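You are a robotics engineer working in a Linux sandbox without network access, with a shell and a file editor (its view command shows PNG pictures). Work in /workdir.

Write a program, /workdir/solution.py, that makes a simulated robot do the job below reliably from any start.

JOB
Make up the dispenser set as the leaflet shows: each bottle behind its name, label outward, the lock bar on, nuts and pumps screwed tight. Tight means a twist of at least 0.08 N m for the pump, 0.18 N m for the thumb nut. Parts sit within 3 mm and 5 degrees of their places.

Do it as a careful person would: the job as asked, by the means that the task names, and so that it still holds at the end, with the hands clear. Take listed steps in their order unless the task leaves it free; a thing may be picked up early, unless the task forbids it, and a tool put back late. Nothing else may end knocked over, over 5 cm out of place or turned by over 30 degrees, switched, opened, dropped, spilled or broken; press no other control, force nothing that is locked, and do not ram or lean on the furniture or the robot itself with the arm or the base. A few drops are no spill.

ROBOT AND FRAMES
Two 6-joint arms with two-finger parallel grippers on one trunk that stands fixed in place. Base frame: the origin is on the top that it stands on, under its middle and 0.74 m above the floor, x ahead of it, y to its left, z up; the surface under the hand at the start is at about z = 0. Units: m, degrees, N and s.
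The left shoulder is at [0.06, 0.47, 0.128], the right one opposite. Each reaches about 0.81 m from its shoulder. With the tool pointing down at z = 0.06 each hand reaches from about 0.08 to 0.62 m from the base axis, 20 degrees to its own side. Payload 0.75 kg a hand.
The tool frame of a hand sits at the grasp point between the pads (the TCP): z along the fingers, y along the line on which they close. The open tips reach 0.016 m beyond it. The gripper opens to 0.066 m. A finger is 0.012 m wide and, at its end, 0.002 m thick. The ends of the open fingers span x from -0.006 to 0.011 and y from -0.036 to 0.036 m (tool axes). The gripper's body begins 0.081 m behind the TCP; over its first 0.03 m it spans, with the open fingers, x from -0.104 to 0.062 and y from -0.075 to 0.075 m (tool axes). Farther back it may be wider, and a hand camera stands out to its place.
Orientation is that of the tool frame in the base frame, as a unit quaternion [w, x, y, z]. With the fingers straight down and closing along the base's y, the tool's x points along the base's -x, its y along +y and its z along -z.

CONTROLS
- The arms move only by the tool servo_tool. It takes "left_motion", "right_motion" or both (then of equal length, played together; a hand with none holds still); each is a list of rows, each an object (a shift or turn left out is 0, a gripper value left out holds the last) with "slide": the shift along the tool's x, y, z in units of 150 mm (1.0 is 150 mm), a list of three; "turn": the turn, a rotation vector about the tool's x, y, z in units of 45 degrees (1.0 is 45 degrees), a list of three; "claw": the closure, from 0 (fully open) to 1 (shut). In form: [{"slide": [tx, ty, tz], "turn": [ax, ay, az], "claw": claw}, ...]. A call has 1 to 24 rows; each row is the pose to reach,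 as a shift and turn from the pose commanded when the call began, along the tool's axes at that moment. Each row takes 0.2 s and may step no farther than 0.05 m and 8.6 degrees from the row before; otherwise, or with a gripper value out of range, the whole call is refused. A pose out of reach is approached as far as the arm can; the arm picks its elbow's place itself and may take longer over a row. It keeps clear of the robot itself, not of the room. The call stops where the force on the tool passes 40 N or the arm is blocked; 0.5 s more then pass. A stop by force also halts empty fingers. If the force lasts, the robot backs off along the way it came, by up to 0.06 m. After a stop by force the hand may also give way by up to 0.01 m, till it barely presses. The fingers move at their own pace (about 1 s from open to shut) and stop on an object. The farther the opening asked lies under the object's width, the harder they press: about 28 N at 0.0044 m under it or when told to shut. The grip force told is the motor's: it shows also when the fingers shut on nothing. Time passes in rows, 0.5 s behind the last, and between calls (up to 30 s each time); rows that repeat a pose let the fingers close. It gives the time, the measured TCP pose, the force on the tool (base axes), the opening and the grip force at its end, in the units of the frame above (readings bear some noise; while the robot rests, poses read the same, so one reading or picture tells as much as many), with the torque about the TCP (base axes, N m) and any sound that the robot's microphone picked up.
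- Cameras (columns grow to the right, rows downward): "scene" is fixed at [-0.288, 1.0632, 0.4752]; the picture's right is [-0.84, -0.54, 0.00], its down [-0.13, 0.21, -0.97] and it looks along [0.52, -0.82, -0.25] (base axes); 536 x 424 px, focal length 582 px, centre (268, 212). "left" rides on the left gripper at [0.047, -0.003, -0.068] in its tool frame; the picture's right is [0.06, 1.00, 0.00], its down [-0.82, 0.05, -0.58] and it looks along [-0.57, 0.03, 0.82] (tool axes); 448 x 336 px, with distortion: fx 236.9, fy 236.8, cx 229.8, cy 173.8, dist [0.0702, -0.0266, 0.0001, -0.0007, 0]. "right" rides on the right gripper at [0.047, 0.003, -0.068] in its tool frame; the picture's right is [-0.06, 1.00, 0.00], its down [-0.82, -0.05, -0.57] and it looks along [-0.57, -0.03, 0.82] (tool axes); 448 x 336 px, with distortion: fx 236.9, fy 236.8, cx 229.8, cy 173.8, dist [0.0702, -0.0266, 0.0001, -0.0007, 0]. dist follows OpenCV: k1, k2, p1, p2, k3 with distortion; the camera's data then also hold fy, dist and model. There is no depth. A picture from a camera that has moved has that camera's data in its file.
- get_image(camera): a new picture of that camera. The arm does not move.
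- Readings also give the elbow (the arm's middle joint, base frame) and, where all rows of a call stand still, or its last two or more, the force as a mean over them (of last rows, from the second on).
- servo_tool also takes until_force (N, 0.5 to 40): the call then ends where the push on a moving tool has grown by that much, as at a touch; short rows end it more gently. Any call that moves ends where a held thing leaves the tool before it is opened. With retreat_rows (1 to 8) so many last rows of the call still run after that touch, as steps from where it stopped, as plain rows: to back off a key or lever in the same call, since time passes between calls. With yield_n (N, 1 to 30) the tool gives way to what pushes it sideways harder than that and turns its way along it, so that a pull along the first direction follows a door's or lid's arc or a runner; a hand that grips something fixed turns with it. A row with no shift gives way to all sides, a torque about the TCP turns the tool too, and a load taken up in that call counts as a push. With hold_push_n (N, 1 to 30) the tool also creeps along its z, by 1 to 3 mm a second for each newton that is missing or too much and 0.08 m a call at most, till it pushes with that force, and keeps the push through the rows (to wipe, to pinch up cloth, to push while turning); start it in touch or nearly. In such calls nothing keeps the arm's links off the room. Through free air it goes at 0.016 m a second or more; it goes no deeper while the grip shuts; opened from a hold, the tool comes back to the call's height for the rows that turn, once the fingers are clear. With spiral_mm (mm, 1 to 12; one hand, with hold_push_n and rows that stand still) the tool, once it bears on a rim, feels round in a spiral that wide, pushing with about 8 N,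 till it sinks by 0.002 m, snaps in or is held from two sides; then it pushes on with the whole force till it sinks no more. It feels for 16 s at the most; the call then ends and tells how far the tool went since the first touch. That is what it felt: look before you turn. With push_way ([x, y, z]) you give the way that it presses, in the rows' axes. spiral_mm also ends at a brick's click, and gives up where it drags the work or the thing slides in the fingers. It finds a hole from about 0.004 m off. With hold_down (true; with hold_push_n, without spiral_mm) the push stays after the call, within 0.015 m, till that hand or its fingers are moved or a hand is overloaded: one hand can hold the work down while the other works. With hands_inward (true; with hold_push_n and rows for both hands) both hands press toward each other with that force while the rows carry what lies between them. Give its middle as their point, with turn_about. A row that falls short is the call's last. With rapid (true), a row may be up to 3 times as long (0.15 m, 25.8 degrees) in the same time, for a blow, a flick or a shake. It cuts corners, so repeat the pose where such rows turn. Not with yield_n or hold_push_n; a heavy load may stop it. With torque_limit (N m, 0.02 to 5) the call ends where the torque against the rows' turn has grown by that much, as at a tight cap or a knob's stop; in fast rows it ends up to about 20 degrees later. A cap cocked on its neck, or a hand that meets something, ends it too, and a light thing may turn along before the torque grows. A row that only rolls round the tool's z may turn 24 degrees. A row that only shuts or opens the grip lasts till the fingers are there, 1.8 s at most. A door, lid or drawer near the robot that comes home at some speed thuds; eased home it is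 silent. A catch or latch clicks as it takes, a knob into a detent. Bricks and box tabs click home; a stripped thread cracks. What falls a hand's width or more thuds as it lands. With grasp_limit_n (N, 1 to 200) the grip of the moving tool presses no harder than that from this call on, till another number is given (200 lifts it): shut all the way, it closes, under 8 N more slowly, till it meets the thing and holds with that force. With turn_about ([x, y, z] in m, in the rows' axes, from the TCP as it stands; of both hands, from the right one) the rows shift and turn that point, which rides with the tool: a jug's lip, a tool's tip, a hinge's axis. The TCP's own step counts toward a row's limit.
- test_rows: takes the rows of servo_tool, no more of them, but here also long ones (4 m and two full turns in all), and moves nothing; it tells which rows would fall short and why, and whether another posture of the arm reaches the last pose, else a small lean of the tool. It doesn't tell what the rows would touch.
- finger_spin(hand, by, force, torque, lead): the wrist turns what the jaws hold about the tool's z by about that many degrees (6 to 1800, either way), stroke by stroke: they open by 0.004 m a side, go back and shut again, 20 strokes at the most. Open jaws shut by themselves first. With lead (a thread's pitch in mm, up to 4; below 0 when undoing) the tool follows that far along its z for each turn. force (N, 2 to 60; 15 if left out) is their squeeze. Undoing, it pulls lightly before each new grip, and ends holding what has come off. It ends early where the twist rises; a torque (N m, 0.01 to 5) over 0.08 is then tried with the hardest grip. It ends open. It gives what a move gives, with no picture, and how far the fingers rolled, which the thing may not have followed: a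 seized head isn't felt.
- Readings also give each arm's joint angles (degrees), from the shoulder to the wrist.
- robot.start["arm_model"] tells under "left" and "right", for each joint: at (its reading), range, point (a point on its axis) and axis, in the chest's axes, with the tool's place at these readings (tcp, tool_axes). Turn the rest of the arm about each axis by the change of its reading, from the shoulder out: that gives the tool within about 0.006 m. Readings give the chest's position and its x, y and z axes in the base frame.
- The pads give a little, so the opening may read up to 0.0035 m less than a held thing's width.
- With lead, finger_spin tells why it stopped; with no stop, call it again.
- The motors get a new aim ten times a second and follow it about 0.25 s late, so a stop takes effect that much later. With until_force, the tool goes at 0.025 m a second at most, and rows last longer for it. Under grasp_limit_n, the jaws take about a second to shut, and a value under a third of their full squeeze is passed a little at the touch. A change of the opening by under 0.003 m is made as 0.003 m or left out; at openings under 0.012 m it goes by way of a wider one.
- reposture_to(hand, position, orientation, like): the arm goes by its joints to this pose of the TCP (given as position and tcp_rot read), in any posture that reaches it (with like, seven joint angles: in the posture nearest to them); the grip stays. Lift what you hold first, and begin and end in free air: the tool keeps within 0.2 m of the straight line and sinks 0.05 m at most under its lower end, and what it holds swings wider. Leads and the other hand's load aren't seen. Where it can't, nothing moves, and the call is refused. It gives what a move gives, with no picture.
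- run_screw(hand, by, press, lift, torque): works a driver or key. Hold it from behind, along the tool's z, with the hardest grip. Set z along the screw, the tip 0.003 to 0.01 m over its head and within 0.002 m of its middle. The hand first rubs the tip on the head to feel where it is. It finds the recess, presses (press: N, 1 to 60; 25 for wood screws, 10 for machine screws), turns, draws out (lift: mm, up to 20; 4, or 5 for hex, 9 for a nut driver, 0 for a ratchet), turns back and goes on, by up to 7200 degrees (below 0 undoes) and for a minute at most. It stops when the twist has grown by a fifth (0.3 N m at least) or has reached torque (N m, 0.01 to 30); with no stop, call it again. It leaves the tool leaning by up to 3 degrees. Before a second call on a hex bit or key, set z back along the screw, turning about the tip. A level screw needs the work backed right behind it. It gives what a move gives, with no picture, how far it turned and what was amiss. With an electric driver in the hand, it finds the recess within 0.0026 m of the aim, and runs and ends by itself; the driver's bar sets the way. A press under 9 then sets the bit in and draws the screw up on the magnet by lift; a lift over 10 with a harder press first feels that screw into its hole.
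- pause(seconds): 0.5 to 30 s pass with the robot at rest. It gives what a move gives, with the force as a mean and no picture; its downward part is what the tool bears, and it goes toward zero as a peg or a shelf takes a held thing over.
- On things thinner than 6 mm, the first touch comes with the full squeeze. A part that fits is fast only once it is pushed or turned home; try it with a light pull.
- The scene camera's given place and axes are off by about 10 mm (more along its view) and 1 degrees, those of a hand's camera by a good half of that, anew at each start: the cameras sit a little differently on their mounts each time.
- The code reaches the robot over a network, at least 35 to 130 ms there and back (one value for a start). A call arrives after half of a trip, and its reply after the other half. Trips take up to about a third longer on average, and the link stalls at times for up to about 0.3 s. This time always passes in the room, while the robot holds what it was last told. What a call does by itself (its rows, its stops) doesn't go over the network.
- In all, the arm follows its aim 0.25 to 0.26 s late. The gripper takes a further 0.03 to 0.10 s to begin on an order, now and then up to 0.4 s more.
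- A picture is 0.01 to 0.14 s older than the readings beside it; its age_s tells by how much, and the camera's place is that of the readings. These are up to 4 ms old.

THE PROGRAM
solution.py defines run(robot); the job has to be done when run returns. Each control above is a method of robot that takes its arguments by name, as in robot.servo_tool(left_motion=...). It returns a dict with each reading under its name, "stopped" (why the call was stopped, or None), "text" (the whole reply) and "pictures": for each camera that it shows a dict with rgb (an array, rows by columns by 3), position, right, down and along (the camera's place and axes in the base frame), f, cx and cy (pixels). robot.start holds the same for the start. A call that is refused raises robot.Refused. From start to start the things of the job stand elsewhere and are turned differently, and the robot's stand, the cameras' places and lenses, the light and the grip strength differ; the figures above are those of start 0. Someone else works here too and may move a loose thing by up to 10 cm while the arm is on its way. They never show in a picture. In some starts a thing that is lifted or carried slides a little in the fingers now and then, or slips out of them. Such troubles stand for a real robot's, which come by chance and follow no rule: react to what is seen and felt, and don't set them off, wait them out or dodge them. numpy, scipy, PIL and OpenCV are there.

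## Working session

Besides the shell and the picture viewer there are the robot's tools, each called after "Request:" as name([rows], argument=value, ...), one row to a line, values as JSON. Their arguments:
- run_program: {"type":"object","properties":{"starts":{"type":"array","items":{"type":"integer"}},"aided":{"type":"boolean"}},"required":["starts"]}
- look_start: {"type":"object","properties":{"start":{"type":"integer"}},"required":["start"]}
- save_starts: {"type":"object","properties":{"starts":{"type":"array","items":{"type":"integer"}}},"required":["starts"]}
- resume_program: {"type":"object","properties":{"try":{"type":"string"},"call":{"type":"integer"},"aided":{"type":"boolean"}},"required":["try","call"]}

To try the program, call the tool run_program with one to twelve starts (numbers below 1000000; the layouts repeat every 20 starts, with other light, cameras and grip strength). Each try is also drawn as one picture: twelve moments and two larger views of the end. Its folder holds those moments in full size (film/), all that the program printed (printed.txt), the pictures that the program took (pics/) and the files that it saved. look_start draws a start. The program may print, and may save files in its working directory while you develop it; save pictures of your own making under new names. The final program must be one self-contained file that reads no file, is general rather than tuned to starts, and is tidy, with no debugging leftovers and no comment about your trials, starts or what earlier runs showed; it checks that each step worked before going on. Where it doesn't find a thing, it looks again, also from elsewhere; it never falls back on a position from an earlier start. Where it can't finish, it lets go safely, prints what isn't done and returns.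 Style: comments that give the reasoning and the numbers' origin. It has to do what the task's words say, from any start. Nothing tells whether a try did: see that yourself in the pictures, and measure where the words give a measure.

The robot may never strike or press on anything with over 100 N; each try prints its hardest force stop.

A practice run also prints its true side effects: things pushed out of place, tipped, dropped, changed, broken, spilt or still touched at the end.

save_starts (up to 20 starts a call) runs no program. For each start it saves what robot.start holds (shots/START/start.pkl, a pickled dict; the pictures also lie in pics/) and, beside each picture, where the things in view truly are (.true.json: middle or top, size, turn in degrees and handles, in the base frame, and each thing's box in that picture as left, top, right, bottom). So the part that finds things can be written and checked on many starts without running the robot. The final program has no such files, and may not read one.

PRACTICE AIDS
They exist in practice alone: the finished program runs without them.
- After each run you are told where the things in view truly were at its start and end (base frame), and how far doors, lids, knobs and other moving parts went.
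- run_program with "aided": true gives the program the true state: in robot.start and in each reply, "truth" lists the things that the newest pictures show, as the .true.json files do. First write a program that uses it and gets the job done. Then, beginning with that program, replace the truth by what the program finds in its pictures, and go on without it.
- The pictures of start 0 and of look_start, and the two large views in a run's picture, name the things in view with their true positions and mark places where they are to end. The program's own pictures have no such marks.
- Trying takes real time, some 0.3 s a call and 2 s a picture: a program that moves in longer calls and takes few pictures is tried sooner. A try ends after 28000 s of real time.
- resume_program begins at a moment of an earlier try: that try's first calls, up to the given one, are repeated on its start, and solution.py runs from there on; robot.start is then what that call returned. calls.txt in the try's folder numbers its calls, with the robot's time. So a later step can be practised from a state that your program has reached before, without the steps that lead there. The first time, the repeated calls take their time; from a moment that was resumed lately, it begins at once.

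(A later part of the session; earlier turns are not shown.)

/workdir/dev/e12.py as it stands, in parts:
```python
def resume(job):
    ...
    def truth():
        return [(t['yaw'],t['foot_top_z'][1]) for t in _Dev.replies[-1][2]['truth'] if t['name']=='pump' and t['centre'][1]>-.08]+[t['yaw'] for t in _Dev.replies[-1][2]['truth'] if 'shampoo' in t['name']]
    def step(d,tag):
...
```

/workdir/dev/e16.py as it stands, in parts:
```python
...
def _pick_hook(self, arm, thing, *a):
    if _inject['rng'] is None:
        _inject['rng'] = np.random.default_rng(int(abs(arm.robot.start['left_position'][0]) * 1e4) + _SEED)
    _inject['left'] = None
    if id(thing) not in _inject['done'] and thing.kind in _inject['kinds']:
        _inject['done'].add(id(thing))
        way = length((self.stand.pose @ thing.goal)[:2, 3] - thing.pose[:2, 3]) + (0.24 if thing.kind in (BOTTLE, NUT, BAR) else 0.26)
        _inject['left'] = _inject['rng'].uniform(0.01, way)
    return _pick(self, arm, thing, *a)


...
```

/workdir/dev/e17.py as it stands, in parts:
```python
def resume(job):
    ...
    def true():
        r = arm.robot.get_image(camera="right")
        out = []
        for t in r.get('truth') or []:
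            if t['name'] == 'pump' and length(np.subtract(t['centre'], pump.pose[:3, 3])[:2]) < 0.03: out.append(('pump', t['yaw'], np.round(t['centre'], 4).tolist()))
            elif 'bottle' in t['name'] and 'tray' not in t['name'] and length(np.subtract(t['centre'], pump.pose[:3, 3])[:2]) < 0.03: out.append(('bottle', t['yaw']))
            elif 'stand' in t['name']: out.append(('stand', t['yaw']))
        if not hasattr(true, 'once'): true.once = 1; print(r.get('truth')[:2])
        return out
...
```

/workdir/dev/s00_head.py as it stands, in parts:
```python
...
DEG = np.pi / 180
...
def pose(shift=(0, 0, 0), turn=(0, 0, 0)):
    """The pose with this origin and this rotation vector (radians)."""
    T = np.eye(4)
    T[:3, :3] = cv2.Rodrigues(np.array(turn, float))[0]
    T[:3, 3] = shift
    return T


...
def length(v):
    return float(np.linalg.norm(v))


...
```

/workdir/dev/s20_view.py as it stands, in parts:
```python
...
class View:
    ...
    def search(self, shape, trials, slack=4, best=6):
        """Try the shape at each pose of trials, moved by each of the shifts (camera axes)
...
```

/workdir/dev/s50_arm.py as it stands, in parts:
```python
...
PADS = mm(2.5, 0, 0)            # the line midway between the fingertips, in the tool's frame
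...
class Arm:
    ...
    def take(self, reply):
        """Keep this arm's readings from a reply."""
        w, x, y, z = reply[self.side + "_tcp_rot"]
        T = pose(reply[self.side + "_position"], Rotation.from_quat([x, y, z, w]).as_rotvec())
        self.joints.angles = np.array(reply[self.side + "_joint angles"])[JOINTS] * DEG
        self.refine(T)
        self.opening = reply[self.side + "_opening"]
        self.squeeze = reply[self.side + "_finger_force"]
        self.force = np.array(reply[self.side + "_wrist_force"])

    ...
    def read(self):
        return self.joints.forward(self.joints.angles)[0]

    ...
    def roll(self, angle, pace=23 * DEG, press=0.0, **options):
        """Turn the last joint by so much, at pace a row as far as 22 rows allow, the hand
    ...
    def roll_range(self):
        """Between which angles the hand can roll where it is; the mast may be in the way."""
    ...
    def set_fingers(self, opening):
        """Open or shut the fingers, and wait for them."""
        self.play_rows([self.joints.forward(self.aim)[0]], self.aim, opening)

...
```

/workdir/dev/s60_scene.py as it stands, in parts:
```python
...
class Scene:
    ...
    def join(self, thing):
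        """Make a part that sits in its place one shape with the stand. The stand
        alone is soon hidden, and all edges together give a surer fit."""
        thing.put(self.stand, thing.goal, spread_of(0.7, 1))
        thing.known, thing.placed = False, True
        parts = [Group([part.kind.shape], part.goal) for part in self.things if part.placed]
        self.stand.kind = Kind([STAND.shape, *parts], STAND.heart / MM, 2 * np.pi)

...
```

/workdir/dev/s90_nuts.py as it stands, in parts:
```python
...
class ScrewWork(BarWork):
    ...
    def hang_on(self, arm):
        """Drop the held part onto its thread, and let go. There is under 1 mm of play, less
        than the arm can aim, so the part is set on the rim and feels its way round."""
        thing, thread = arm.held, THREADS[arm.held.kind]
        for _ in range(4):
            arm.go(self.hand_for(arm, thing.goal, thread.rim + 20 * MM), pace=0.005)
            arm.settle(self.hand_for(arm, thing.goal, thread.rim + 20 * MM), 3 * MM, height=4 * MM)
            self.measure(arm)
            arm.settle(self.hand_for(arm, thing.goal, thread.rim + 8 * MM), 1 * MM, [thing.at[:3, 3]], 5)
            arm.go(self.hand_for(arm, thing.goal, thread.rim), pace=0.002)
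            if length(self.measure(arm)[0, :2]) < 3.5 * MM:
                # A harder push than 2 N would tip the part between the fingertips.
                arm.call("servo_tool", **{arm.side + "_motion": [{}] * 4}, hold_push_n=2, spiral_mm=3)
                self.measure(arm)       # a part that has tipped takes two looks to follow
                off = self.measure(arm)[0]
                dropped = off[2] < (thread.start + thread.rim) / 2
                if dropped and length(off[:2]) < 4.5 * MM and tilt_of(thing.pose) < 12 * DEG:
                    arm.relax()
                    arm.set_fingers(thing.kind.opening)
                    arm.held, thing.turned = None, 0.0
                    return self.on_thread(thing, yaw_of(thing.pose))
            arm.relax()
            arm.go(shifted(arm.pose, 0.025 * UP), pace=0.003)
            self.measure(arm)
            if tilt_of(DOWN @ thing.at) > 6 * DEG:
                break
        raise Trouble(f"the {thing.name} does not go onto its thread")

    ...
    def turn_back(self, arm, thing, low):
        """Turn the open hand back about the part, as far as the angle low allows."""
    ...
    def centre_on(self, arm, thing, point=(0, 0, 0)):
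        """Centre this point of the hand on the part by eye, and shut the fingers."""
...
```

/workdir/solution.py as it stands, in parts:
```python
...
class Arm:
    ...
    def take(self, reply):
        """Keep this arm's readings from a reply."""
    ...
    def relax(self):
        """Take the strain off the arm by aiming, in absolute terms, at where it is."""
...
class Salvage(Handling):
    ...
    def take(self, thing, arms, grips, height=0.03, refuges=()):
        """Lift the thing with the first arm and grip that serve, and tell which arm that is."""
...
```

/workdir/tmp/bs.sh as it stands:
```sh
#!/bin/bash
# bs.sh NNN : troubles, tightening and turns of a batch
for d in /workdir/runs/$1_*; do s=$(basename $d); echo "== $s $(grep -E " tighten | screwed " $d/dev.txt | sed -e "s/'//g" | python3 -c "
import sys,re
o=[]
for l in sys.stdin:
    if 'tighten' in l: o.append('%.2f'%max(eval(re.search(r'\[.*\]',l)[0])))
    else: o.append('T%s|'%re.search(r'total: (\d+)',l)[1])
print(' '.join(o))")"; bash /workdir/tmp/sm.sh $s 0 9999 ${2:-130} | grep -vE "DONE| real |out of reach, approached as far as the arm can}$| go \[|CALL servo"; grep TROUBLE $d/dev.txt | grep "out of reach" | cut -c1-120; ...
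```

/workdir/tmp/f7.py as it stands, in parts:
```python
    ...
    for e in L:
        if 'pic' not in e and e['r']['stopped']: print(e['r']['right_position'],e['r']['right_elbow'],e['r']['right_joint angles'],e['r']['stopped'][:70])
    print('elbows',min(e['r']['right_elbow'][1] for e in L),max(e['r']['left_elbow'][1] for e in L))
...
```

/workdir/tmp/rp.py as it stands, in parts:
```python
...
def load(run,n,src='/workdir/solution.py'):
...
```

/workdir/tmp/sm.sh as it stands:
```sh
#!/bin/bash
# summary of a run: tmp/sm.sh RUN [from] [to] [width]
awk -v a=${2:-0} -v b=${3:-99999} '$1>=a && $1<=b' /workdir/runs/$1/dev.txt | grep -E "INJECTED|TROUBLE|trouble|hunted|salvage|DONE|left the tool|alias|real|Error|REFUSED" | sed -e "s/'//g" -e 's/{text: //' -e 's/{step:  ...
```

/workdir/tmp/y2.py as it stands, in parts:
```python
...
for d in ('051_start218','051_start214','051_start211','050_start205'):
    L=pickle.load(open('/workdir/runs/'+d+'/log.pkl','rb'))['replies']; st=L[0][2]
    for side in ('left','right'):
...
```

Request:
run_program(starts=[242,250,245,246,238,241], aided=true)

```text
start 242: the program ran to its end; ended at 1217 s after 733 calls; force stops 0; side effects: none; picture: runs/060_start242/film.png
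truly, at the start (base frame, m): dispenser stand middle [0.334, 0.048, 0.064], turned 0.0 degrees; shampoo bottle middle [0.345, 0.354, 0.068], turned -80.0 degrees; conditioner bottle middle [0.443, 0.37, 0.068], turned -80.0 degrees; body wash bottle middle [0.246, 0.337, 0.068], turned -80.0 degrees; lock bar middle [0.37, -0.178, 0.024], turned -7.0 degrees; pump middle [0.268, -0.256, 0.074], turned -97.0 degrees; pump middle [0.353, -0.267, 0.074], turned -97.0 degrees; pump middle [0.437, -0.277, 0.074], turned -97.0 degrees; thumb nut middle [0.31, 0.261, 0.016], turned 10.0 degrees; thumb nut middle [0.408, 0.278, 0.016], turned 10.0 degrees; blue pump tray middle [0.365, -0.223, 0.047], turned -97.0 degrees; blue bottle tray middle [0.35, 0.319, 0.007], turned -80.0 degrees; dispenser leaflet middle [0.698, -0.009, 0.133], turned -83.0 degrees
truly, at the end (base frame, m): dispenser stand middle [0.214, 0.013, 0.064], turned 13.0 degrees; shampoo bottle middle [0.15, -0.001, 0.074], turned 11.0 degrees; conditioner bottle middle [0.214, 0.013, 0.074], turned 11.0 degrees; body wash bottle middle [0.279, 0.028, 0.074], turned 11.0 degrees; lock bar middle [0.215, 0.014, 0.112], turned 13.0 degrees; pump middle [0.214, 0.007, 0.1], turned 0.0 degrees; pump middle [0.28, 0.021, 0.1], turned 11.0 degrees; pump middle [0.15, -0.008, 0.1], turned -3.0 degrees; thumb nut middle [0.095, -0.013, 0.125], turned -53.0 degrees; thumb nut middle [0.333, 0.04, 0.125], turned -57.0 degrees; blue pump tray middle [0.364, -0.224, 0.047], turned -97.0 degrees; blue bottle tray middle [0.35, 0.319, 0.007], turned -80.0 degrees; spindle middle [0.295, 0.64, 0.056], turned 0.0 degrees; divider middle [0.185, 0.643, 0.044], turned -90.0 degrees; divider middle [0.185, 0.691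, 0.044], turned -90.0 degrees
The dispenser set is made up.

start 250: the program ran to its end; ended at 1316 s after 805 calls; force stops 0; side effects: none; picture: runs/060_start250/film.png
truly, at the start (base frame, m): dispenser stand middle [0.338, -0.039, 0.064], turned -170.0 degrees; shampoo bottle middle [0.362, 0.378, 0.068], turned -90.0 degrees; conditioner bottle middle [0.462, 0.378, 0.068], turned -90.0 degrees; body wash bottle middle [0.262, 0.377, 0.068], turned -90.0 degrees; lock bar middle [0.358, -0.202, 0.024], turned 3.0 degrees; pump middle [0.271, -0.296, 0.074], turned -87.0 degrees; pump middle [0.356, -0.292, 0.074], turned -87.0 degrees; pump middle [0.44, -0.273, 0.074], turned -15.0 degrees; thumb nut middle [0.312, 0.292, 0.016], turned 0.0 degrees; thumb nut middle [0.412, 0.293, 0.016], turned 0.0 degrees; blue pump tray middle [0.36, -0.247, 0.047], turned -87.0 degrees; blue bottle tray middle [0.362, 0.343, 0.007], turned -90.0 degrees; dispenser leaflet middle [0.632, 0.118, 0.133], turned -90.0 degrees
truly, at the end (base frame, m): dispenser stand middle [0.223, 0.005, 0.064], turned -167.0 degrees; shampoo bottle middle [0.286, 0.02, 0.074], turned -167.0 degrees; conditioner bottle middle [0.223, 0.005, 0.074], turned -169.0 degrees; body wash bottle middle [0.158, -0.009, 0.074], turned -169.0 degrees; lock bar middle [0.222, 0.006, 0.112], turned 13.0 degrees; pump middle [0.157, -0.003, 0.1], turned -170.0 degrees; pump middle [0.221, 0.012, 0.1], turned -168.0 degrees; pump middle [0.287, 0.026, 0.1], turned 177.0 degrees; thumb nut middle [0.342, 0.032, 0.125], turned -57.0 degrees; thumb nut middle [0.104, -0.022, 0.125], turned -75.0 degrees; blue pump tray middle [0.36, -0.247, 0.047], turned -87.0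 degrees; blue bottle tray middle [0.362, 0.343, 0.007], turned -90.0 degrees; dispenser leaflet middle [0.632, 0.118, 0.133], turned -90.0 degrees
The dispenser set is made up.

start 245: the program ran to its end; ended at 1312 s after 786 calls; force stops 0; side effects: none; picture: runs/060_start245/film.png
truly, at the start (base frame, m): dispenser stand middle [0.327, 0.06, 0.064], turned 169.0 degrees; shampoo bottle middle [0.361, 0.368, 0.068], turned -97.0 degrees; conditioner bottle middle [0.46, 0.357, 0.068], turned -97.0 degrees; body wash bottle middle [0.261, 0.38, 0.068], turned -97.0 degrees; lock bar middle [0.371, -0.197, 0.024], turned -8.0 degrees; pump middle [0.268, -0.273, 0.074], turned -98.0 degrees; pump middle [0.352, -0.285, 0.074], turned -98.0 degrees; pump middle [0.436, -0.297, 0.074], turned -98.0 degrees; thumb nut middle [0.301, 0.29, 0.016], turned -7.0 degrees; thumb nut middle [0.4, 0.278, 0.016], turned -7.0 degrees; blue bottle tray middle [0.357, 0.334, 0.007], turned -97.0 degrees; blue pump tray middle [0.365, -0.241, 0.047], turned -98.0 degrees; dispenser leaflet middle [0.673, -0.012, 0.133], turned -93.0 degrees
truly, at the end (base frame, m): dispenser stand middle [0.224, 0.008, 0.064], turned -163.0 degrees; shampoo bottle middle [0.287, 0.027, 0.074], turned -165.0 degrees; conditioner bottle middle [0.224, 0.008, 0.074], turned -165.0 degrees; body wash bottle middle [0.161, -0.01, 0.074], turned -165.0 degrees; lock bar middle [0.224, 0.008, 0.112], turned 16.0 degrees; pump middle [0.224, 0.015, 0.1], turned -175.0 degrees; pump middle [0.161, -0.004, 0.1], turned 179.0 degrees; pump middle [0.287, 0.034, 0.1], turned 180.0 degrees; thumb nut middle [0.341, 0.043, 0.125], turned -63.0 degrees; thumb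 nut middle [0.107, -0.026, 0.125], turned -91.0 degrees; blue pump tray middle [0.364, -0.242, 0.047], turned -98.0 degrees; blue bottle tray middle [0.357, 0.334, 0.007], turned -97.0 degrees; spindle middle [0.295, 0.64, 0.056], turned 0.0 degrees
The dispenser set is made up.

start 246: the program ran to its end; ended at 1344 s after 776 calls; force stops 0; side effects: none; picture: runs/060_start246/film.png
truly, at the start (base frame, m): dispenser stand middle [0.381, 0.096, 0.064], turned 20.0 degrees; shampoo bottle middle [0.381, 0.37, 0.068], turned -102.0 degrees; conditioner bottle middle [0.479, 0.349, 0.068], turned -102.0 degrees; body wash bottle middle [0.283, 0.391, 0.068], turned -102.0 degrees; lock bar middle [0.375, -0.207, 0.024], turned -2.0 degrees; pump middle [0.28, -0.293, 0.074], turned -92.0 degrees; pump middle [0.365, -0.297, 0.074], turned -92.0 degrees; pump middle [0.45, -0.3, 0.074], turned -92.0 degrees; thumb nut middle [0.315, 0.297, 0.016], turned -12.0 degrees; thumb nut middle [0.412, 0.276, 0.016], turned -12.0 degrees; blue bottle tray middle [0.374, 0.336, 0.007], turned -102.0 degrees; blue pump tray middle [0.373, -0.252, 0.047], turned -92.0 degrees; dispenser leaflet middle [0.674, 0.136, 0.133], turned -92.0 degrees
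truly, at the end (base frame, m): dispenser stand middle [0.23, 0.003, 0.064], turned 11.0 degrees; shampoo bottle middle [0.165, -0.01, 0.074], turned 10.0 degrees; conditioner bottle middle [0.23, 0.003, 0.074], turned 10.0 degrees; body wash bottle middle [0.295, 0.016, 0.074], turned 10.0 degrees; lock bar middle [0.231, 0.003, 0.112], turned 11.0 degrees; pump middle [0.294, 0.009, 0.1], turned -2.0 degrees; pump middle [0.23, -0.004, 0.1], turned -4.0 degrees; pump middle [0.166, -0.017, 0.1], turned 10.0 degrees; thumb nut middle [0.35, 0.027, 0.125], turned -89.0 degrees; thumb nut middle [0.11, -0.021, 0.125], turned -88.0 degrees; blue pump tray middle [0.373, -0.253, 0.047], turned -93.0 degrees; blue bottle tray middle [0.374, 0.336, 0.007], turned -102.0 degrees; dispenser leaflet middle [0.674, 0.136, 0.133], turned -92.0 degrees
The dispenser set is made up.

start 238: the program ran to its end; ended at 1300 s after 773 calls; force stops 0; side effects: none; picture: runs/060_start238/film.png
truly, at the start (base frame, m): dispenser stand middle [0.433, 0.025, 0.064], turned 70.0 degrees; shampoo bottle middle [0.362, 0.36, 0.068], turned -88.0 degrees; conditioner bottle middle [0.462, 0.363, 0.068], turned -88.0 degrees; body wash bottle middle [0.262, 0.356, 0.068], turned -88.0 degrees; lock bar middle [0.348, -0.204, 0.024], turned 5.0 degrees; pump middle [0.265, -0.302, 0.074], turned -85.0 degrees; pump middle [0.349, -0.295, 0.074], turned -85.0 degrees; pump middle [0.434, -0.287, 0.074], turned -85.0 degrees; thumb nut middle [0.315, 0.273, 0.016], turned 2.0 degrees; thumb nut middle [0.415, 0.277, 0.016], turned 2.0 degrees; blue pump tray middle [0.352, -0.249, 0.047], turned -85.0 degrees; blue bottle tray middle [0.364, 0.325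, 0.007], turned -88.0 degrees; dispenser leaflet middle [0.647, -0.031, 0.133], turned -95.0 degrees
truly, at the end (base frame, m): dispenser stand middle [0.226, 0.008, 0.064], turned 10.0 degrees; shampoo bottle middle [0.161, -0.003, 0.074], turned 8.0 degrees; conditioner bottle middle [0.227, 0.007, 0.074], turned 10.0 degrees; body wash bottle middle [0.292, 0.019, 0.074], turned 8.0 degrees; lock bar middle [0.227, 0.007, 0.112], turned 10.0 degrees; pump middle [0.293, 0.012, 0.1], turned 8.0 degrees; pump middle [0.229, 0.001, 0.1], turned 20.0 degrees; pump middle [0.161, -0.01, 0.1], turned -1.0 degrees; thumb nut middle [0.347, 0.028, 0.125], turned -70.0 degrees; thumb nut middle [0.106, -0.012, 0.125], turned -106.0 degrees; blue pump tray middle [0.352, -0.249, 0.047], turned -85.0 degrees; blue bottle tray middle [0.364, 0.325, 0.007], turned -88.0 degrees; spindle middle [0.295, 0.64, 0.056], turned 0.0 degrees; divider middle [0.185, 0.643, 0.044], turned -90.0 degrees; spindle middle [0.295, 0.69, 0.056], turned 0.0 degrees; dispenser leaflet middle [0.647, -0.031, 0.133], turned -95.0 degrees
The dispenser set is made up.

start 241: the program ran to its end; ended at 1404 s after 874 calls; force stops 0; side effects: none; picture: runs/060_start241/film.png
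truly, at the start (base frame, m): dispenser stand middle [0.319, 0.011, 0.064], turned -6.0 degrees; shampoo bottle middle [0.38, 0.36, 0.068], turned -92.0 degrees; conditioner bottle middle [0.48, 0.356, 0.068], turned -92.0 degrees; body wash bottle middle [0.28, 0.364, 0.068], turned -92.0 degrees; lock bar middle [0.377, -0.172, 0.024], turned -8.0 degrees; pump middle [0.274, -0.249, 0.074], turned -98.0 degrees; pump middle [0.358, -0.26, 0.074], turned -98.0 degrees; thumb nut middle [0.327, 0.277, 0.016], turned -2.0 degrees; thumb nut middle [0.427, 0.273, 0.016], turned -2.0 degrees; blue pump tray middle [0.371, -0.216, 0.047], turned -98.0 degrees; blue bottle tray middle [0.379, 0.325, 0.007], turned -92.0 degrees; dispenser leaflet middle [0.684, 0.057, 0.133], turned -91.0 degrees
truly, at the end (base frame, m): dispenser stand middle [0.221, 0.005, 0.064], turned 11.0 degrees; shampoo bottle middle [0.156, -0.008, 0.074], turned 10.0 degrees; conditioner bottle middle [0.221, 0.005, 0.074], turned 9.0 degrees; body wash bottle middle [0.286, 0.018, 0.074], turned 9.0 degrees; lock bar middle [0.22, 0.004, 0.112], turned 11.0 degrees; pump middle [0.22, -0.002, 0.1], turned -8.0 degrees; pump middle [0.285, 0.011, 0.1], turned -7.0 degrees; pump middle [0.151, -0.012, 0.1], turned -49.0 degrees; thumb nut middle [0.101, -0.019, 0.125], turned -96.0 degrees; thumb nut middle [0.34, 0.028, 0.125], turned -76.0 degrees; blue pump tray middle [0.371, -0.216, 0.047], turned -98.0 degrees; blue bottle tray middle [0.379, 0.325, 0.007], turned -92.0 degrees; spindle middle [0.295, 0.64, 0.056], turned 0.0 degrees; divider middle [0.185, 0.643, 0.044], turned -90.0 degrees; spindle middle [0.295, 0.69, 0.056], turned 0.0 degrees; divider middle [0.185, 0.691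, 0.044], turned -90.0 degrees
The dispenser set is made up.
```

```bash
cd /workdir; cat > tmp/pyaw.py <<'E'
"""pyaw.py BATCH: true yaw (rel. to stand) and z of each pump from its spiral on, against the counted turn"""
import sys,glob,pickle,re,numpy as np
for d in sorted(glob.glob('/workdir/runs/%s_*'%sys.argv[1])):
    R=pickle.load(open(d+'/log.pkl','rb'))['replies']; L=open(d+'/dev.txt').read().split('\n')
    tot={int(l.split()[0]):float(re.search(r"'total': ([-\d.]+)",l)[1]) for l in L if ' stroke ' in l}
    ends=[int(l.split()[0]) for l in L if ' screwed ' in l]
    print('==',d.split('/')[-1],ends)
    for a,b in zip(ends[1:],ends[2:]):
        sp=[i for i in range(a,b) if 'spiral_mm' in R[i][1]]
        out=[];T=0; 
        for i in range(sp[-1]-6,b+1):
            T=tot.get(i,T)
            if i==sp[-1]: out.append('SP(%d)'%len(sp)); T=0
            r=R[i][2]
            if isinstance(r,str) or R[i][0]!='get_image' or R[i][1]['camera']!='right': continue
            tr=r.get('truth') or []; st=[t for t in tr if 'stand' in t['name']]
            if st: sy=st[0]['yaw']
            ps=[t for t in tr if t['name']=='pump']
            if not ps: continue
            p=min(ps,key=lambda t:np.linalg.norm(np.subtract(t['centre'],r['right_position'])[:2]))
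            out.append('T%d:%d/z%d/t%d/c%d'%(T,(p['yaw']-sy+180)%360-180,p['foot_top_z'][1]*1000,p['tilt'],(p['yaw']-sy+T+180)%360-180))
        print('  ',' '.join(out),'END T%d'%T)
E
python3 tmp/pyaw.py 060; bash tmp/bs.sh 060 | cut -c1-200
```

```text
== 060_start238 [364, 472, 573, 677, 771]
== 060_start238 0.30 T2220| 0.35 T2212| 0.26 T720| 0.52 T727| 0.30 T722|
115 TROUBLE the left arm was stopped: stopped in row 5 (left hand): the held thing left the tool; the commanded pose i}
126 hunted conditioner bottle, at: [455.4 365.9 3.7] yaw 1.9 tilt 0.6}
== 060_start241 0.19 0.16 0.20 0.20 T2345| 0.21 0.19 0.22 T2263| 0.27 T790| 0.34 T726| 0.37 T727|
218 TROUBLE the thumb nut is no longer where it was seen}
== 060_start242 0.29 T2189| 0.28 T2190| 0.30 T735| 0.27 T741| 0.27 T724|
== 060_start245 0.19 0.21 0.23 T2290| 0.26 T2207| 0.21 T733| 0.18 T729| 0.22 T738|
== 060_start246 0.35 T2199| 0.37 T2200| 0.36 T722| 0.17 T732| 0.41 T740|
344 TROUBLE the thumb nut is no longer where it was seen}
== 060_start250 0.31 T2198| 0.38 T2187| 0.18 T735| 0.30 T742| 0.26 T725|
 61 TROUBLE the left arm was stopped: stopped in row 5 (left hand): the held thing left the tool; the commanded pose i}
 71 hunted shampoo bottle, at: [354.0 375.4 4.0] yaw 94.4 tilt 0.6}Traceback (most recent call last):
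  File "/workdir/tmp/pyaw.py", line 20, in <module>
    p=min(ps,key=lambda t:np.linalg.norm(np.subtract(t['centre'],r['right_position'])[:2]))
  File "/workdir/tmp/pyaw.py", line 20, in <lambda>
    p=min(ps,key=lambda t:np.linalg.norm(np.subtract(t['centre'],r['right_position'])[:2]))
                                                                 ~^^^^^^^^^^^^^^^^^^
KeyError: 'right_position'
```

```bash
cd /workdir; sed -i "s/r\['right_position'\]/pos/; s/^            r=R\[i\]\[2\]$/            r=R[i][2]\n            if not isinstance(r,str) and 'right_position' in r: pos=r['right_position']/" tmp/pyaw.py; sed -i "s/for i in range(sp\[-1\]-6,b+1)/for i in range(sp[-1]-10,b+1)/" tmp/pyaw.py; python3 tmp/pyaw.py 060
```

```text
== 060_start238 [364, 472, 573, 677, 771]
   T0:0/z265/t1/c0 T0:-9/z191/t1/c-9 T0:-9/z177/t2/c-9 SP(1) T0:-11/z166/t1/c-11 T0:-11/z166/t1/c-11 T0:-11/z166/t0/c-11 T149:-161/z164/t0/c-11 T328:19/z163/t0/c-12 T497:-150/z161/t0/c-12 T677:30/z160/t0/c-12 T713:-5/z160/t0/c-11 END T720
   T0:10/z264/t1/c10 T0:10/z191/t2/c10 T0:10/z176/t1/c10 SP(1) T0:12/z166/t1/c12 T0:12/z166/t1/c12 T0:12/z166/t0/c12 T154:-142/z164/t0/c12 T334:38/z163/t0/c12 T514:-141/z161/t0/c13 T693:40/z160/t0/c13 T713:19/z160/t0/c12 END T727
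   T0:0/z191/t1/c0 T0:0/z171/t1/c0 SP(1) T0:0/z167/t1/c0 T0:0/z167/t2/c0 T0:0/z166/t0/c0 T163:-163/z164/t0/c0 T342:17/z163/t0/c0 T522:-162/z161/t0/c0 T702:18/z160/t0/c0 END T722
== 060_start241 [412, 563, 670, 773, 872]
   T0:1/z264/t1/c1 T0:1/z190/t1/c1 T0:0/z170/t0/c0 SP(1) T0:-1/z166/t1/c-1 T0:-1/z166/t1/c-1 T0:-5/z166/t0/c-5 T145:-151/z165/t0/c-5 T323:31/z163/t0/c-5 T500:-146/z162/t0/c-5 T681:34/z160/t0/c-4 T788:-58/z160/t0/c10 END T790
   T0:0/z193/t1/c0 T0:0/z176/t2/c0 SP(1) T0:-1/z166/t1/c-1 T0:-1/z166/t1/c-1 T0:-18/z166/t0/c-18 T152:-169/z164/t0/c-16 T332:10/z163/t0/c-17 T513:-170/z161/t0/c-16 T693:11/z160/t0/c-15 T712:-8/z160/t0/c-15 END T726
   T0:1/z193/t1/c1 T0:1/z172/t1/c1 SP(1) T0:1/z169/t2/c1 T0:1/z169/t2/c1 T0:-16/z166/t0/c-16 T159:-175/z164/t0/c-15 T340:5/z163/t0/c-14 T521:-176/z161/t0/c-14 T701:5/z160/t0/c-13 T725:-17/z160/t0/c-11 END T727
== 060_start242 [317, 424, 526, 625, 731]
   T0:-1/z264/t1/c-1 T0:0/z192/t1/c0 T0:0/z176/t1/c0 SP(1) T0:0/z166/t1/c0 T0:0/z166/t1/c0 T0:1/z166/t0/c1 T146:-148/z164/t0/c-1 T327:31/z163/t0/c-1 T507:-148/z161/t0/c0 T687:32/z160/t0/c0 T724:-6/z160/t0/c-1 END T735
   T0:-1/z266/t1/c-1 T0:0/z191/t1/c0 T0:0/z174/t1/c0 SP(1) T0:0/z168/t2/c0 T0:0/z168/t2/c0 T0:4/z166/t0/c4 T154:-150/z164/t0/c4 T336:28/z163/t0/c4 T519:-154/z161/t0/c5 T699:26/z160/t0/c5 T724:2/z160/t0/c6 END T741
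   T0:0/z195/t1/c0 T0:0/z169/t1/c0 SP(1) T0:0/z166/t0/c0 T0:0/z166/t0/c0 T0:0/z166/t0/c0 T160:-160/z164/t0/c0 T340:20/z163/t0/c0 T520:-161/z161/t0/c0 T700:19/z160/t0/c0 END T724
== 060_start245 [368, 471, 579, 680, 784]
   T0:-1/z266/t8/c-1 T0:-1/z197/t2/c-1 T0:0/z177/t0/c0 SP(1) T0:-1/z167/t1/c-1 T0:-1/z167/t1/c-1 T0:-8/z166/t0/c-8 T170:179/z164/t0/c-10 T344:6/z163/t0/c-9 T522:-170/z161/t0/c-7 T702:10/z160/t0/c-7 T730:-17/z160/t0/c-6 END T733
   T0:-1/z265/t1/c-1 T0:0/z193/t1/c0 T0:0/z176/t0/c0 SP(1) T0:-2/z166/t1/c-2 T0:-2/z166/t1/c-2 T0:-3/z166/t0/c-3 T163:-167/z164/t0/c-3 T342:14/z163/t0/c-3 T523:-166/z161/t0/c-2 T703:14/z160/t0/c-2 T726:-9/z160/t0/c-2 END T729
   T0:-1/z190/t0/c-1 T0:0/z173/t0/c0 SP(1) T0:0/z166/t1/c0 T0:0/z166/t1/c0 T0:-1/z166/t0/c-1 T160:-161/z164/t0/c0 T338:20/z163/t0/c-1 T519:-161/z161/t0/c-1 T698:20/z160/t0/c-1 T727:-9/z160/t0/c-1 END T738
== 060_start246 [337, 453, 552, 657, 774]
   T0:1/z266/t1/c1 T0:1/z191/t0/c1 T0:1/z174/t1/c1 SP(1) T0:1/z166/t1/c1 T0:1/z166/t1/c1 T0:1/z166/t0/c1 T147:-147/z164/t0/c0 T328:32/z163/t0/c0 T508:-148/z161/t0/c0 T689:32/z160/t0/c1 T716:4/z160/t0/c0 END T722
   T0:1/z193/t0/c1 T0:1/z172/t0/c1 SP(1) T0:2/z166/t1/c2 T0:2/z166/t1/c2 T0:-2/z166/t0/c-2 T157:-159/z164/t0/c-1 T331:27/z163/t0/c-1 T512:-155/z161/t0/c-2 T693:24/z160/t0/c-2 T730:-13/z160/t0/c-2 END T732
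   T0:0/z190/t1/c0 T0:1/z171/t0/c1 SP(1) T0:1/z166/t1/c1 T0:1/z166/t1/c1 T0:3/z166/t0/c3 T161:-157/z164/t0/c4 T344:21/z163/t0/c5 T526:-162/z161/t0/c4 T706:18/z160/t0/c4 T729:-5/z160/t0/c4 END T740
== 060_start250 [356, 465, 583, 695, 803]
   T0:0/z261/t6/c0 T0:-1/z193/t2/c-1 T0:-1/z174/t0/c-1 SP(1) T0:-1/z166/t0/c-1 T0:-1/z166/t0/c-1 T0:-2/z166/t0/c-2 T155:-158/z164/t0/c-2 T334:23/z163/t0/c-2 T513:-157/z161/t0/c-3 T695:22/z160/t0/c-2 T724:-7/z160/t0/c-2 END T735
   T0:-16/z160/t0/c-16 T0:13/z193/t1/c13 T0:14/z175/t0/c14 SP(1) T0:14/z168/t1/c14 T0:14/z168/t1/c14 T0:16/z166/t0/c16 T150:-137/z164/t0/c13 T332:42/z163/t0/c14 T512:-138/z161/t0/c14 T696:40/z160/t0/c16 T731:4/z160/t0/c15 END T742
   T0:0/z263/t1/c0 T0:0/z190/t1/c0 T0:-1/z175/t1/c-1 SP(1) T0:-2/z166/t1/c-2 T0:-2/z166/t1/c-2 T0:-2/z166/t0/c-2 T142:-145/z164/t0/c-2 T321:37/z163/t0/c-1 T501:-144/z161/t0/c-2 T682:35/z160/t0/c-2 T711:9/z160/t0/c0 END T725
```

```bash
cd /workdir; cat > tmp/nyaw.py <<'E'
"""nyaw.py BATCH: true turn of each nut from its spiral on, against the counted turn and the twists"""
import sys,glob,pickle,re,numpy as np
for d in sorted(glob.glob('/workdir/runs/%s*'%sys.argv[1])):
    R=pickle.load(open(d+'/log.pkl','rb'))['replies']; L=open(d+'/dev.txt').read().split('\n')
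    tot={int(l.split()[0]):float(re.search(r"'total': ([-\d.]+)",l)[1]) for l in L if ' stroke ' in l}
    tw={int(l.split()[0]):re.search(r"\[.*\]",l)[0] for l in L if ' tighten ' in l}
    ends=[int(l.split()[0]) for l in L if ' screwed ' in l]
    sq=lambda s:max(r[2].get(s+'_finger_force',0) for r in R if not isinstance(r[2],str))
    print('==',d.split('/')[-1],ends,'squeeze',sq('left'),sq('right'))
    for a,b in zip([0]+ends[:1],ends[:2]):
        sp=[i for i in range(a,b) if 'spiral_mm' in R[i][1]]
        out=[];T=0;y0=None;at=None
        for i in range(sp[-1]-4,len(R)):
            if i<=b: T=tot.get(i,T)
            if i==sp[-1]: T=0
            r=R[i][2]
            if i in tw and i<=b: out.append('T%d'%T+tw[i].replace('0.','.').replace(' ',''))
            if not isinstance(r,str) and 'left_position' in r: pos=r['left_position']
            if isinstance(r,str) or R[i][0]!='get_image' or i<sp[-1]: continue
            tr=r.get('truth') or []; st=[t for t in tr if 'stand' in t['name']]
            if st: sy=st[0]['yaw']
            ps=[t for t in tr if t['name']=='thumb nut' and (at is None or np.linalg.norm(np.subtract(t['centre'],at))<.03)]
            if not ps: continue
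            p=min(ps,key=lambda t:np.linalg.norm(np.subtract(t['centre'],pos)[:2])); at=p['centre']
            y=p['yaw']-sy
            if y0 is None: y0=y
            true=T+(y0-y-T+180)%360-180
            if i>b: out.append('END %d'%true); break
            if T>2000 or T==0: out.append('%d(%d)'%(true,T))
        print('  ',' '.join(out))
E
python3 tmp/nyaw.py 060
```

```text
== 060_start238 [364, 472, 573, 677, 771] squeeze 30.5 30.6
   0(0) 0(0) 0(0) 2213(2210) T2220[.0,.22,.25,.28,.3] END 2222
   0(0) 0(0) -3(0) 2187(2201) T2212[.0,.22,.28,.35,.27] END 2193
== 060_start241 [412, 563, 670, 773, 872] squeeze 21.1 20.6
   0(0) 0(0) 1(0) 2188(2202) T2234[.0,.19,.16,.1,.08,.09,.1,-.03,.0,.07,.12,.11] 2191(2234) 2191(2237) T2270[.0,.15,.16,.13,.09,.1,.11,.07,.05,-.05,.07,.11] 2193(2270) 2193(2275) T2307[.0,.13,.2,.14,.1,.07,.09,.05,.04,.03,.04,.08] 2194(2307) 2194(2313) T2345[.0,.12,.2,.13,.07,.09,.13,.08,.01,-.02,.0,.08] END 2195
   0(0) 1(0) 1(0) 2172(2181) T2213[.0,.21,.13,.13,.07,.1,.04,.0,.01,.06,.09,.16] 2174(2213) 2174(2224) T2235[.0,.17,.19,.17,.16] 2175(2235) 2175(2248) T2263[.0,.18,.22,.2,.14,.16] END 2176
== 060_start242 [317, 424, 526, 625, 731] squeeze 33.7 33.9
   0(0) 0(0) 0(0) 2177(2179) T2189[.0,.19,.21,.27,.29] END 2184
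   0(0) 0(0) 0(0) 2172(2177) T2190[.0,.145,.235,.235,.245,.275] END 2182
== 060_start245 [368, 471, 579, 680, 784] squeeze 21.6 21.8
   0(0) 0(0) 0(0) 2176(2194) T2223[.0,.18,.19,.18,.14,.08,.12,.07,.07,.1,.15] 2179(2223) 2180(2224) T2256[.0,.17,.16,.11,.08,.06,.08,.03,.05,.09,.13,.21] 2181(2256) 2181(2258) T2290[.0,.23,.19,.18,.12,.13,.1,.08,.05,-.06,.08,.16] END 2182
   0(0) 0(0) 0(0) 2188(2196) T2207[.0,.17,.26,.23,.21] END 2194
== 060_start246 [337, 453, 552, 657, 774] squeeze 33.9 33.6
   0(0) 0(0) 0(0) 2181(2188) T2199[.0,.29,.28,.33,.35] END 2188
   0(0) 0(0) 0(0) 2178(2189) T2200[.0,.21,.3,.3,.37] END 2185
== 060_start250 [356, 465, 583, 695, 803] squeeze 33.6 33.8
   0(0) 0(0) 0(0) 2178(2187) T2198[.0,.21,.31,.31,.3] END 2185
   0(0) 0(0) 0(0) 2177(2175) T2187[.0,.25,.22,.31,.38] END 2183
```

```bash
cd /workdir; python3 - <<'E'
import glob,pickle,re,numpy as np
for d in sorted(glob.glob('/workdir/runs/05[127]_*')+glob.glob('/workdir/runs/060_*')):
    try: R=pickle.load(open(d+'/log.pkl','rb'))['replies']
    except Exception: continue
    L=open(d+'/dev.txt').read().split('\n')
    ends=[int(l.split()[0]) for l in L if ' screwed ' in l]
    if len(ends)<2: continue
    def sq(s):
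        v=[r[2].get(s+'_finger_force',0) for r in R if not isinstance(r[2],str)]; v=[x for x in v if x>12]; return np.median(v)
    pk=[max(eval(re.search(r"\[.*\]",l)[0])) for l in L if ' tighten ' in l and int(l.split()[0])<=ends[1]]
    print(d.split('/')[-1],'%.1f %.1f'%(sq('left'),sq('right')),pk)
E
```

```text
051_start210 22.0 22.0 [0.24, 0.23, 0.19, 0.23, 0.31]
051_start211 33.0 33.0 [0.29, 0.32]
051_start212 25.9 26.0 [0.25, 0.295]
051_start213 32.9 32.9 [0.28, 0.3]
051_start214 28.0 28.0 [0.29, 0.29]
051_start215 23.0 23.0 [0.21, 0.2, 0.2, 0.21, 0.21, 0.19]
051_start216 32.0 32.0 [0.35, 0.34]
051_start217 32.9 33.0 [0.31, 0.34]
051_start218 24.0 23.9 [0.19, 0.23, 0.24, 0.23, 0.23, 0.2]
051_start219 23.0 23.0 [0.23, 0.21, 0.17, 0.21, 0.21, 0.24]
052_start211 33.0 33.0 [0.245, 0.36]
052_start212 26.0 26.0 [0.245, 0.29]
052_start218 24.0 24.0 [0.18, 0.23, 0.22, 0.19, 0.25]
052_start220 29.9 30.0 [0.3, 0.25]
052_start221 23.0 23.0 [0.215, 0.245, 0.32]
052_start222 32.9 33.0 [0.36, 0.33]
052_start223 19.9 20.0 [0.21, 0.21, 0.24, 0.28]
052_start224 30.9 31.0 [0.37, 0.37]
052_start225 22.0 22.0 [0.18, 0.21, 0.19, 0.2, 0.18, 0.16, 0.2]
052_start226 32.9 32.9 [0.3, 0.35]
057_start227 33.0 33.0 [0.33, 0.32]
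057_start228 33.0 33.0 [0.3, 0.3]
057_start229 20.9 21.0 [0.25, 0.215, 0.245]
057_start230 32.9 33.0 [0.02, 0.39, 0.32]
057_start231 25.0 25.0 [0.32, 0.26]
057_start232 32.9 33.0 [0.35, 0.31]
057_start233 33.0 33.0 [0.22, 0.28, 0.26]
057_start234 27.9 28.0 [0.29, 0.03, 0.26]
057_start235 32.9 33.1 [0.31, 0.31]
057_start236 33.0 32.9 [0.36, 0.38]
057_start237 33.0 33.0 [0.35, 0.32]
057_start239 32.9 33.0 [0.27, 0.34]
060_start238 30.0 30.0 [0.3, 0.35]
060_start241 20.0 20.0 [0.19, 0.16, 0.2, 0.2, 0.21, 0.19, 0.22]
060_start242 32.9 32.9 [0.29, 0.275]
060_start245 20.9 21.0 [0.19, 0.21, 0.23, 0.26]
060_start246 32.9 33.0 [0.35, 0.37]
060_start250 32.9 33.0 [0.31, 0.38]
```

```bash
cd /workdir; cat > dev/e18.py <<'E'

def resume(job):
    arm = job.left
    nut = [p for p in job.nuts if p.turned is not None and not p.placed][0]
    def true():
        r = arm.robot.get_image(camera="left")
        out = []
        for t in r.get('truth') or []:
            if t['name'] == 'thumb nut' and length(np.subtract(t['centre'], nut.pose[:3, 3])[:2]) < 0.03: out.append(('nut', t['yaw']))
            elif 'stand' in t['name']: out.append(('stand', t['yaw'], t['centre'][:2]))
        return out
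    arm.set_fingers(nut.kind.opening)
    low, high = arm.roll_range()
    print('turned', nut.turned / DEG, 'idle', np.median(arm.idle), 'range', low / DEG, high / DEG, arm.rolled / DEG, true())
    def trial(name, angle, pace, **opt):
        job.turn_back(arm, nut, low)
        job.centre_on(arm, nut, PADS)
        o = arm.opening
        r = arm.roll(angle * DEG, pace * DEG, 0, **opt)
        o2 = arm.opening
        arm.set_fingers(nut.kind.opening)
        print(name, angle, pace, 'o %.4f %.4f' % (o, o2), 'tq', r['left_wrist_torque'][2], r['stopped'], true())
    for k in range(3): trial('slow', 9, 3)
    for k in range(3): trial('quick', 23, 23.5)
    for k in range(2): trial('long', 120, 23.5)
    for k in range(2): trial('rapid', 50, 60, rapid=True)
    for k in range(2): trial('rapid', 180, 70, rapid=True)
E
python3 build.py dev/e18.py 060_start241 562
```

```text
2636 lines
```

Request:
resume_program(try="060_start241", call=562, aided=true)

```text
start 241: the program crashed; ended at 948 s after 76 calls; force stops 0; side effects: soap nut1 is still touched; picture: runs/061_start241/film.png
truly, at the start (base frame, m): dispenser stand middle [0.319, 0.011, 0.064], turned -6.0 degrees; shampoo bottle middle [0.38, 0.36, 0.068], turned -92.0 degrees; conditioner bottle middle [0.48, 0.356, 0.068], turned -92.0 degrees; body wash bottle middle [0.28, 0.364, 0.068], turned -92.0 degrees; lock bar middle [0.377, -0.172, 0.024], turned -8.0 degrees; pump middle [0.274, -0.249, 0.074], turned -98.0 degrees; pump middle [0.358, -0.26, 0.074], turned -98.0 degrees; thumb nut middle [0.327, 0.277, 0.016], turned -2.0 degrees; thumb nut middle [0.427, 0.273, 0.016], turned -2.0 degrees; blue pump tray middle [0.371, -0.216, 0.047], turned -98.0 degrees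; blue bottle tray middle [0.379, 0.325, 0.007], turned -92.0 degrees; dispenser leaflet middle [0.684, 0.057, 0.133], turned -91.0 degrees
truly, at the end (base frame, m): dispenser stand middle [0.221, 0.011, 0.064], turned 14.0 degrees; shampoo bottle middle [0.157, -0.005, 0.074], turned 14.0 degrees; conditioner bottle middle [0.221, 0.011, 0.074], turned 14.0 degrees; body wash bottle middle [0.284, 0.026, 0.074], turned 14.0 degrees; lock bar middle [0.22, 0.011, 0.112], turned 14.0 degrees; pump middle [0.274, -0.249, 0.074], turned -98.0 degrees; pump middle [0.358, -0.26, 0.074], turned -98.0 degrees; pump middle [0.443, -0.271, 0.074], turned -98.0 degrees; thumb nut middle [0.102, -0.019, 0.125], turned -93.0 degrees; thumb nut middle [0.339, 0.041, 0.125], turned -75.0 degrees; blue pump tray middle [0.371, -0.216, 0.047], turned -98.0 degrees; blue bottle tray middle [0.379, 0.325, 0.007], turned -92.0 degrees; dispenser leaflet middle [0.684, 0.057, 0.133], turned -91.0 degrees
 11.0, [0.221, 0.005]), ('nut', -76.0)]
slow 9 3 o 0.0253 0.0250 tq 0.1 None [('stand', 11.0, [0.221, 0.005]), ('nut', -76.0)]
slow 9 3 o 0.0253 0.0248 tq 0.12 None [('stand', 11.0, [0.221, 0.005]), ('nut', -76.0)]
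slow 9 3 o 0.0253 0.0248 tq 0.12 None [('stand', 11.0, [0.221, 0.005]), ('nut', -76.0)]
quick 23 23.5 o 0.0253 0.0250 tq 0.15 None [('stand', 11.0, [0.221, 0.005]), ('nut', -76.0)]
quick 23 23.5 o 0.0253 0.0250 tq 0.26 None [('stand', 11.0, [0.221, 0.005]), ('nut', -76.0)]
quick 23 23.5 o 0.0253 0.0250 tq 0.3 None [('stand', 11.0, [0.221, 0.005]), ('nut', -76.0)]
long 120 23.5 o 0.0253 0.0206 tq 0.06 None [('stand', 14.0, [0.221, 0.011]), ('nut', -75.0)]
long 120 23.5 o 0.0227 0.0000 tq -0.06 stopped in row 4 (left hand): the held thing left the tool; the commanded pose is now the measured one [('stand', 14.0, [0.221, 0.011]), ('nut', -75.0)]
Traceback (most recent call last):
  File "solution.py", line 981, in call
    reply = getattr(self.robot, control)(**options)
  File "solution.py", line 2614, in call
    try: r=getattr(s._r,name)(**k)
           ~~~~~~~~~~~~~~~~~~^^^^^
Refused: row 1 steps farther than a row can; nothing moved

During handling of the above exception, another exception occurred:

Traceback (most recent call last):
  File "solution.py", line 2626, in run
    try: _run(_Recorder(robot))
         ~~~~^^^^^^^^^^^^^^^^^^
  File "solution.py", line 2562, in run
    resume(job)
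    ~~~~~~^^^^^
  File "solution.py", line 2551, in resume
    for k in range(2): trial('rapid', 50, 60, rapid=True)
                       ~~~~~^^^^^^^^^^^^^^^^^^^^^^^^^^^^^
  File "solution.py", line 2544, in trial
    r = arm.roll(angle * DEG, pace * DEG, 0, **opt)
  File "solution.py", line 1119, in roll
    return self.call("servo_tool", **{self.side + "_motion": rows}, **options)
           ~~~~~~~~~^^^^^^^^^^^^^^^^^^^^^^^^^^^^^^^^^^^^^^^^^^^^^^^^^^^^^^^^^^
  File "solution.py", line 984, in call
    raise Trouble(f"the robot refused a move: {refusal}")
<run_path>.Trouble: the robot refused a move: row 1 steps farther than a row can; nothing moved
```

```bash
cd /workdir; python3 - <<'E'
s=open('dev/e18.py').read()
s=s[:s.index("    for k in range(3): trial('slow'")]
s=s.replace("r = arm.roll(angle * DEG, pace * DEG, 0, **opt)","b = arm.rolled; r = arm.roll(angle * DEG, pace * DEG, 0, **opt); name += ' by %.0f' % ((arm.rolled - b) / DEG)").replace("r['stopped'], true()","str(r['stopped'])[:110], true()")
s+='''    low += 12 * DEG
    for lim in (0.14, 0.16, 0.18, 0.20, 0.22, 0.24): trial('lim %.2f' % lim, 30, 2, torque_limit=lim)
    for tq in (0.18, 0.22, 0.3):
        job.turn_back(arm, nut, low + 60 * DEG)
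        job.centre_on(arm, nut, PADS)
        r = arm.robot.finger_spin(hand='left', by=40, force=60, torque=tq, lead=1)
        arm.take(r); arm.relax()
        print(tq, [l for l in r['text'].split('\\n') if not l.startswith(('left_', 'right_', 'chest', 'time_s'))], true())
'''
open('dev/e19.py','w').write(s)
E
python3 build.py dev/e19.py 060_start241 562; grep -n "def relax" -A12 solution.py; grep -n "def take" -A16 solution.py | head -30
```

```text
2639 lines
991:    def relax(self):
992-        """Take the strain off the arm by aiming, in absolute terms, at where it is."""
993-        before, aim = self.aim, self.joints.angles + self.hanging(self.joints.angles)
994-        T = self.joints.forward(aim)[0]
995-        x, y, z, w = Rotation.from_matrix(T[:3, :3]).as_quat().tolist()
996-        try:
997-            reply = self.call("reposture_to", hand=self.side, position=T[:3, 3].tolist(),
998-                              orientation=[w, x, y, z], like=np.insert(aim / DEG, 2, 0).tolist())
999-            if not reply["halted"]:
1000-                self.aim, self.adrift = aim, False
1001-        except Trouble:     # refused, so the same has to be done by rows
1002-            a = self.joints.forward(before)[0]
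1003-            self.aim = before
898:    def take(self, reply):
899-        """Keep this arm's readings from a reply."""
900-        w, x, y, z = reply[self.side + "_tcp_rot"]
901-        T = pose(reply[self.side + "_position"], Rotation.from_quat([x, y, z, w]).as_rotvec())
902-        self.joints.angles = np.array(reply[self.side + "_joint angles"])[JOINTS] * DEG
903-        self.refine(T)
904-        self.opening = reply[self.side + "_opening"]
905-        self.squeeze = reply[self.side + "_finger_force"]
906-        self.force = np.array(reply[self.side + "_wrist_force"])
907-
908-    def refine(self, T):
909-        """A read pose is finer than the joint readings, which come in 0.1 degrees."""
910-        angles = self.joints.backward(T, self.joints.angles)
911-        if angles is not None:
912-            self.joints.angles = angles
913-
914-    def read(self):
--
2027:    def take(self, thing, arms, grips, height=0.03, refuges=()):
2028-        """Lift the thing with the first arm and grip that serve, and tell which arm that is."""
2029-        for arm, grip in itertools.product(arms, grips):
2030-            if self.serves(arm, thing, grip):
2031-                self.pick(arm, thing, grip, height, refuges)
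2032-                return arm
2033-        self.salvage(thing)
2034-        raise Trouble(f"the {thing.name} had to be moved first")
2035-
2036-
2037-# ---------------------------------------------------------------- names and bottles
2038-
```

Request:
resume_program(try="060_start241", call=562, aided=true)

```text
start 241: the program ran to its end; ended at 1051 s after 81 calls; force stops 0; side effects: none; picture: runs/062_start241/film.png
truly, at the start (base frame, m): dispenser stand middle [0.319, 0.011, 0.064], turned -6.0 degrees; shampoo bottle middle [0.38, 0.36, 0.068], turned -92.0 degrees; conditioner bottle middle [0.48, 0.356, 0.068], turned -92.0 degrees; body wash bottle middle [0.28, 0.364, 0.068], turned -92.0 degrees; lock bar middle [0.377, -0.172, 0.024], turned -8.0 degrees; pump middle [0.274, -0.249, 0.074], turned -98.0 degrees; pump middle [0.358, -0.26, 0.074], turned -98.0 degrees; thumb nut middle [0.327, 0.277, 0.016], turned -2.0 degrees; thumb nut middle [0.427, 0.273, 0.016], turned -2.0 degrees; blue pump tray middle [0.371, -0.216, 0.047], turned -98.0 degrees; blue bottle tray middle [0.379, 0.325, 0.007], turned -92.0 degrees; dispenser leaflet middle [0.684, 0.057, 0.133], turned -91.0 degrees
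truly, at the end (base frame, m): dispenser stand middle [0.221, 0.005, 0.064], turned 11.0 degrees; shampoo bottle middle [0.157, -0.008, 0.074], turned 11.0 degrees; conditioner bottle middle [0.221, 0.005, 0.074], turned 11.0 degrees; body wash bottle middle [0.285, 0.018, 0.074], turned 12.0 degrees; lock bar middle [0.22, 0.004, 0.112], turned 11.0 degrees; pump middle [0.274, -0.249, 0.074], turned -98.0 degrees; pump middle [0.358, -0.26, 0.074], turned -98.0 degrees; pump middle [0.443, -0.271, 0.074], turned -98.0 degrees; thumb nut middle [0.101, -0.019, 0.125], turned -96.0 degrees; thumb nut middle [0.34, 0.029, 0.125], turned -78.0 degrees; blue pump tray middle [0.371, -0.216, 0.047], turned -98.0 degrees; blue bottle tray middle [0.379, 0.325, 0.007], turned -92.0 degrees; dispenser leaflet middle [0.684, 0.057, 0.133], turned -91.0 degrees
turned 2260.4649521446454 idle 0.1 range -160.0 159.99999999999997 -132.645885279833 [('stand', 11.0, [0.221, 0.005]), ('nut', -76.0)]
lim 0.14 by 5 30 2 o 0.0246 0.0246 tq -0.09 stopped in row 4 (left hand): the torque grew by the amount asked; the commanded pose is now the measured one [('stand', 11.0, [0.221, 0.005]), ('nut', -76.0)]
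lim 0.16 by 4 30 2 o 0.0246 0.0246 tq -0.15 stopped in row 3 (left hand): the torque grew by the amount asked; the commanded pose is now the measured one [('stand', 11.0, [0.221, 0.005]), ('nut', -76.0)]
lim 0.18 by 5 30 2 o 0.0246 0.0246 tq -0.21 stopped in row 4 (left hand): the torque grew by the amount asked; the commanded pose is now the measured one [('stand', 11.0, [0.221, 0.005]), ('nut', -76.0)]
lim 0.20 by 5 30 2 o 0.0246 0.0246 tq -0.16 stopped in row 4 (left hand): the torque grew by the amount asked; the commanded pose is now the measured one [('stand', 11.0, [0.221, 0.005]), ('nut', -76.0)]
lim 0.22 by 29 30 2 o 0.0246 0.0246 tq 0.05 None [('stand', 11.0, [0.221, 0.005]), ('nut', -77.0)]
lim 0.24 by 30 30 2 o 0.0246 0.0248 tq 0.05 None [('stand', 11.0, [0.221, 0.005]), ('nut', -78.0)]
0.18 ['stopped: the force on the tool changed by as much as was asked; the commanded pose is now the measured one', 'fingers rolled: 7.0', 'strokes: 1'] [('stand', 11.0, [0.221, 0.005]), ('nut', -78.0)]
0.22 ['stopped: the force on the tool changed by as much as was asked; the commanded pose is now the measured one', 'fingers rolled: 8.0', 'strokes: 1'] [('stand', 11.0, [0.221, 0.005]), ('nut', -78.0)]
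0.3 ['stopped: the force on the tool changed by as much as was asked; the commanded pose is now the measured one', 'fingers rolled: 8.0', 'strokes: 1'] [('stand', 11.0, [0.221, 0.005]), ('nut', -78.0)]
```

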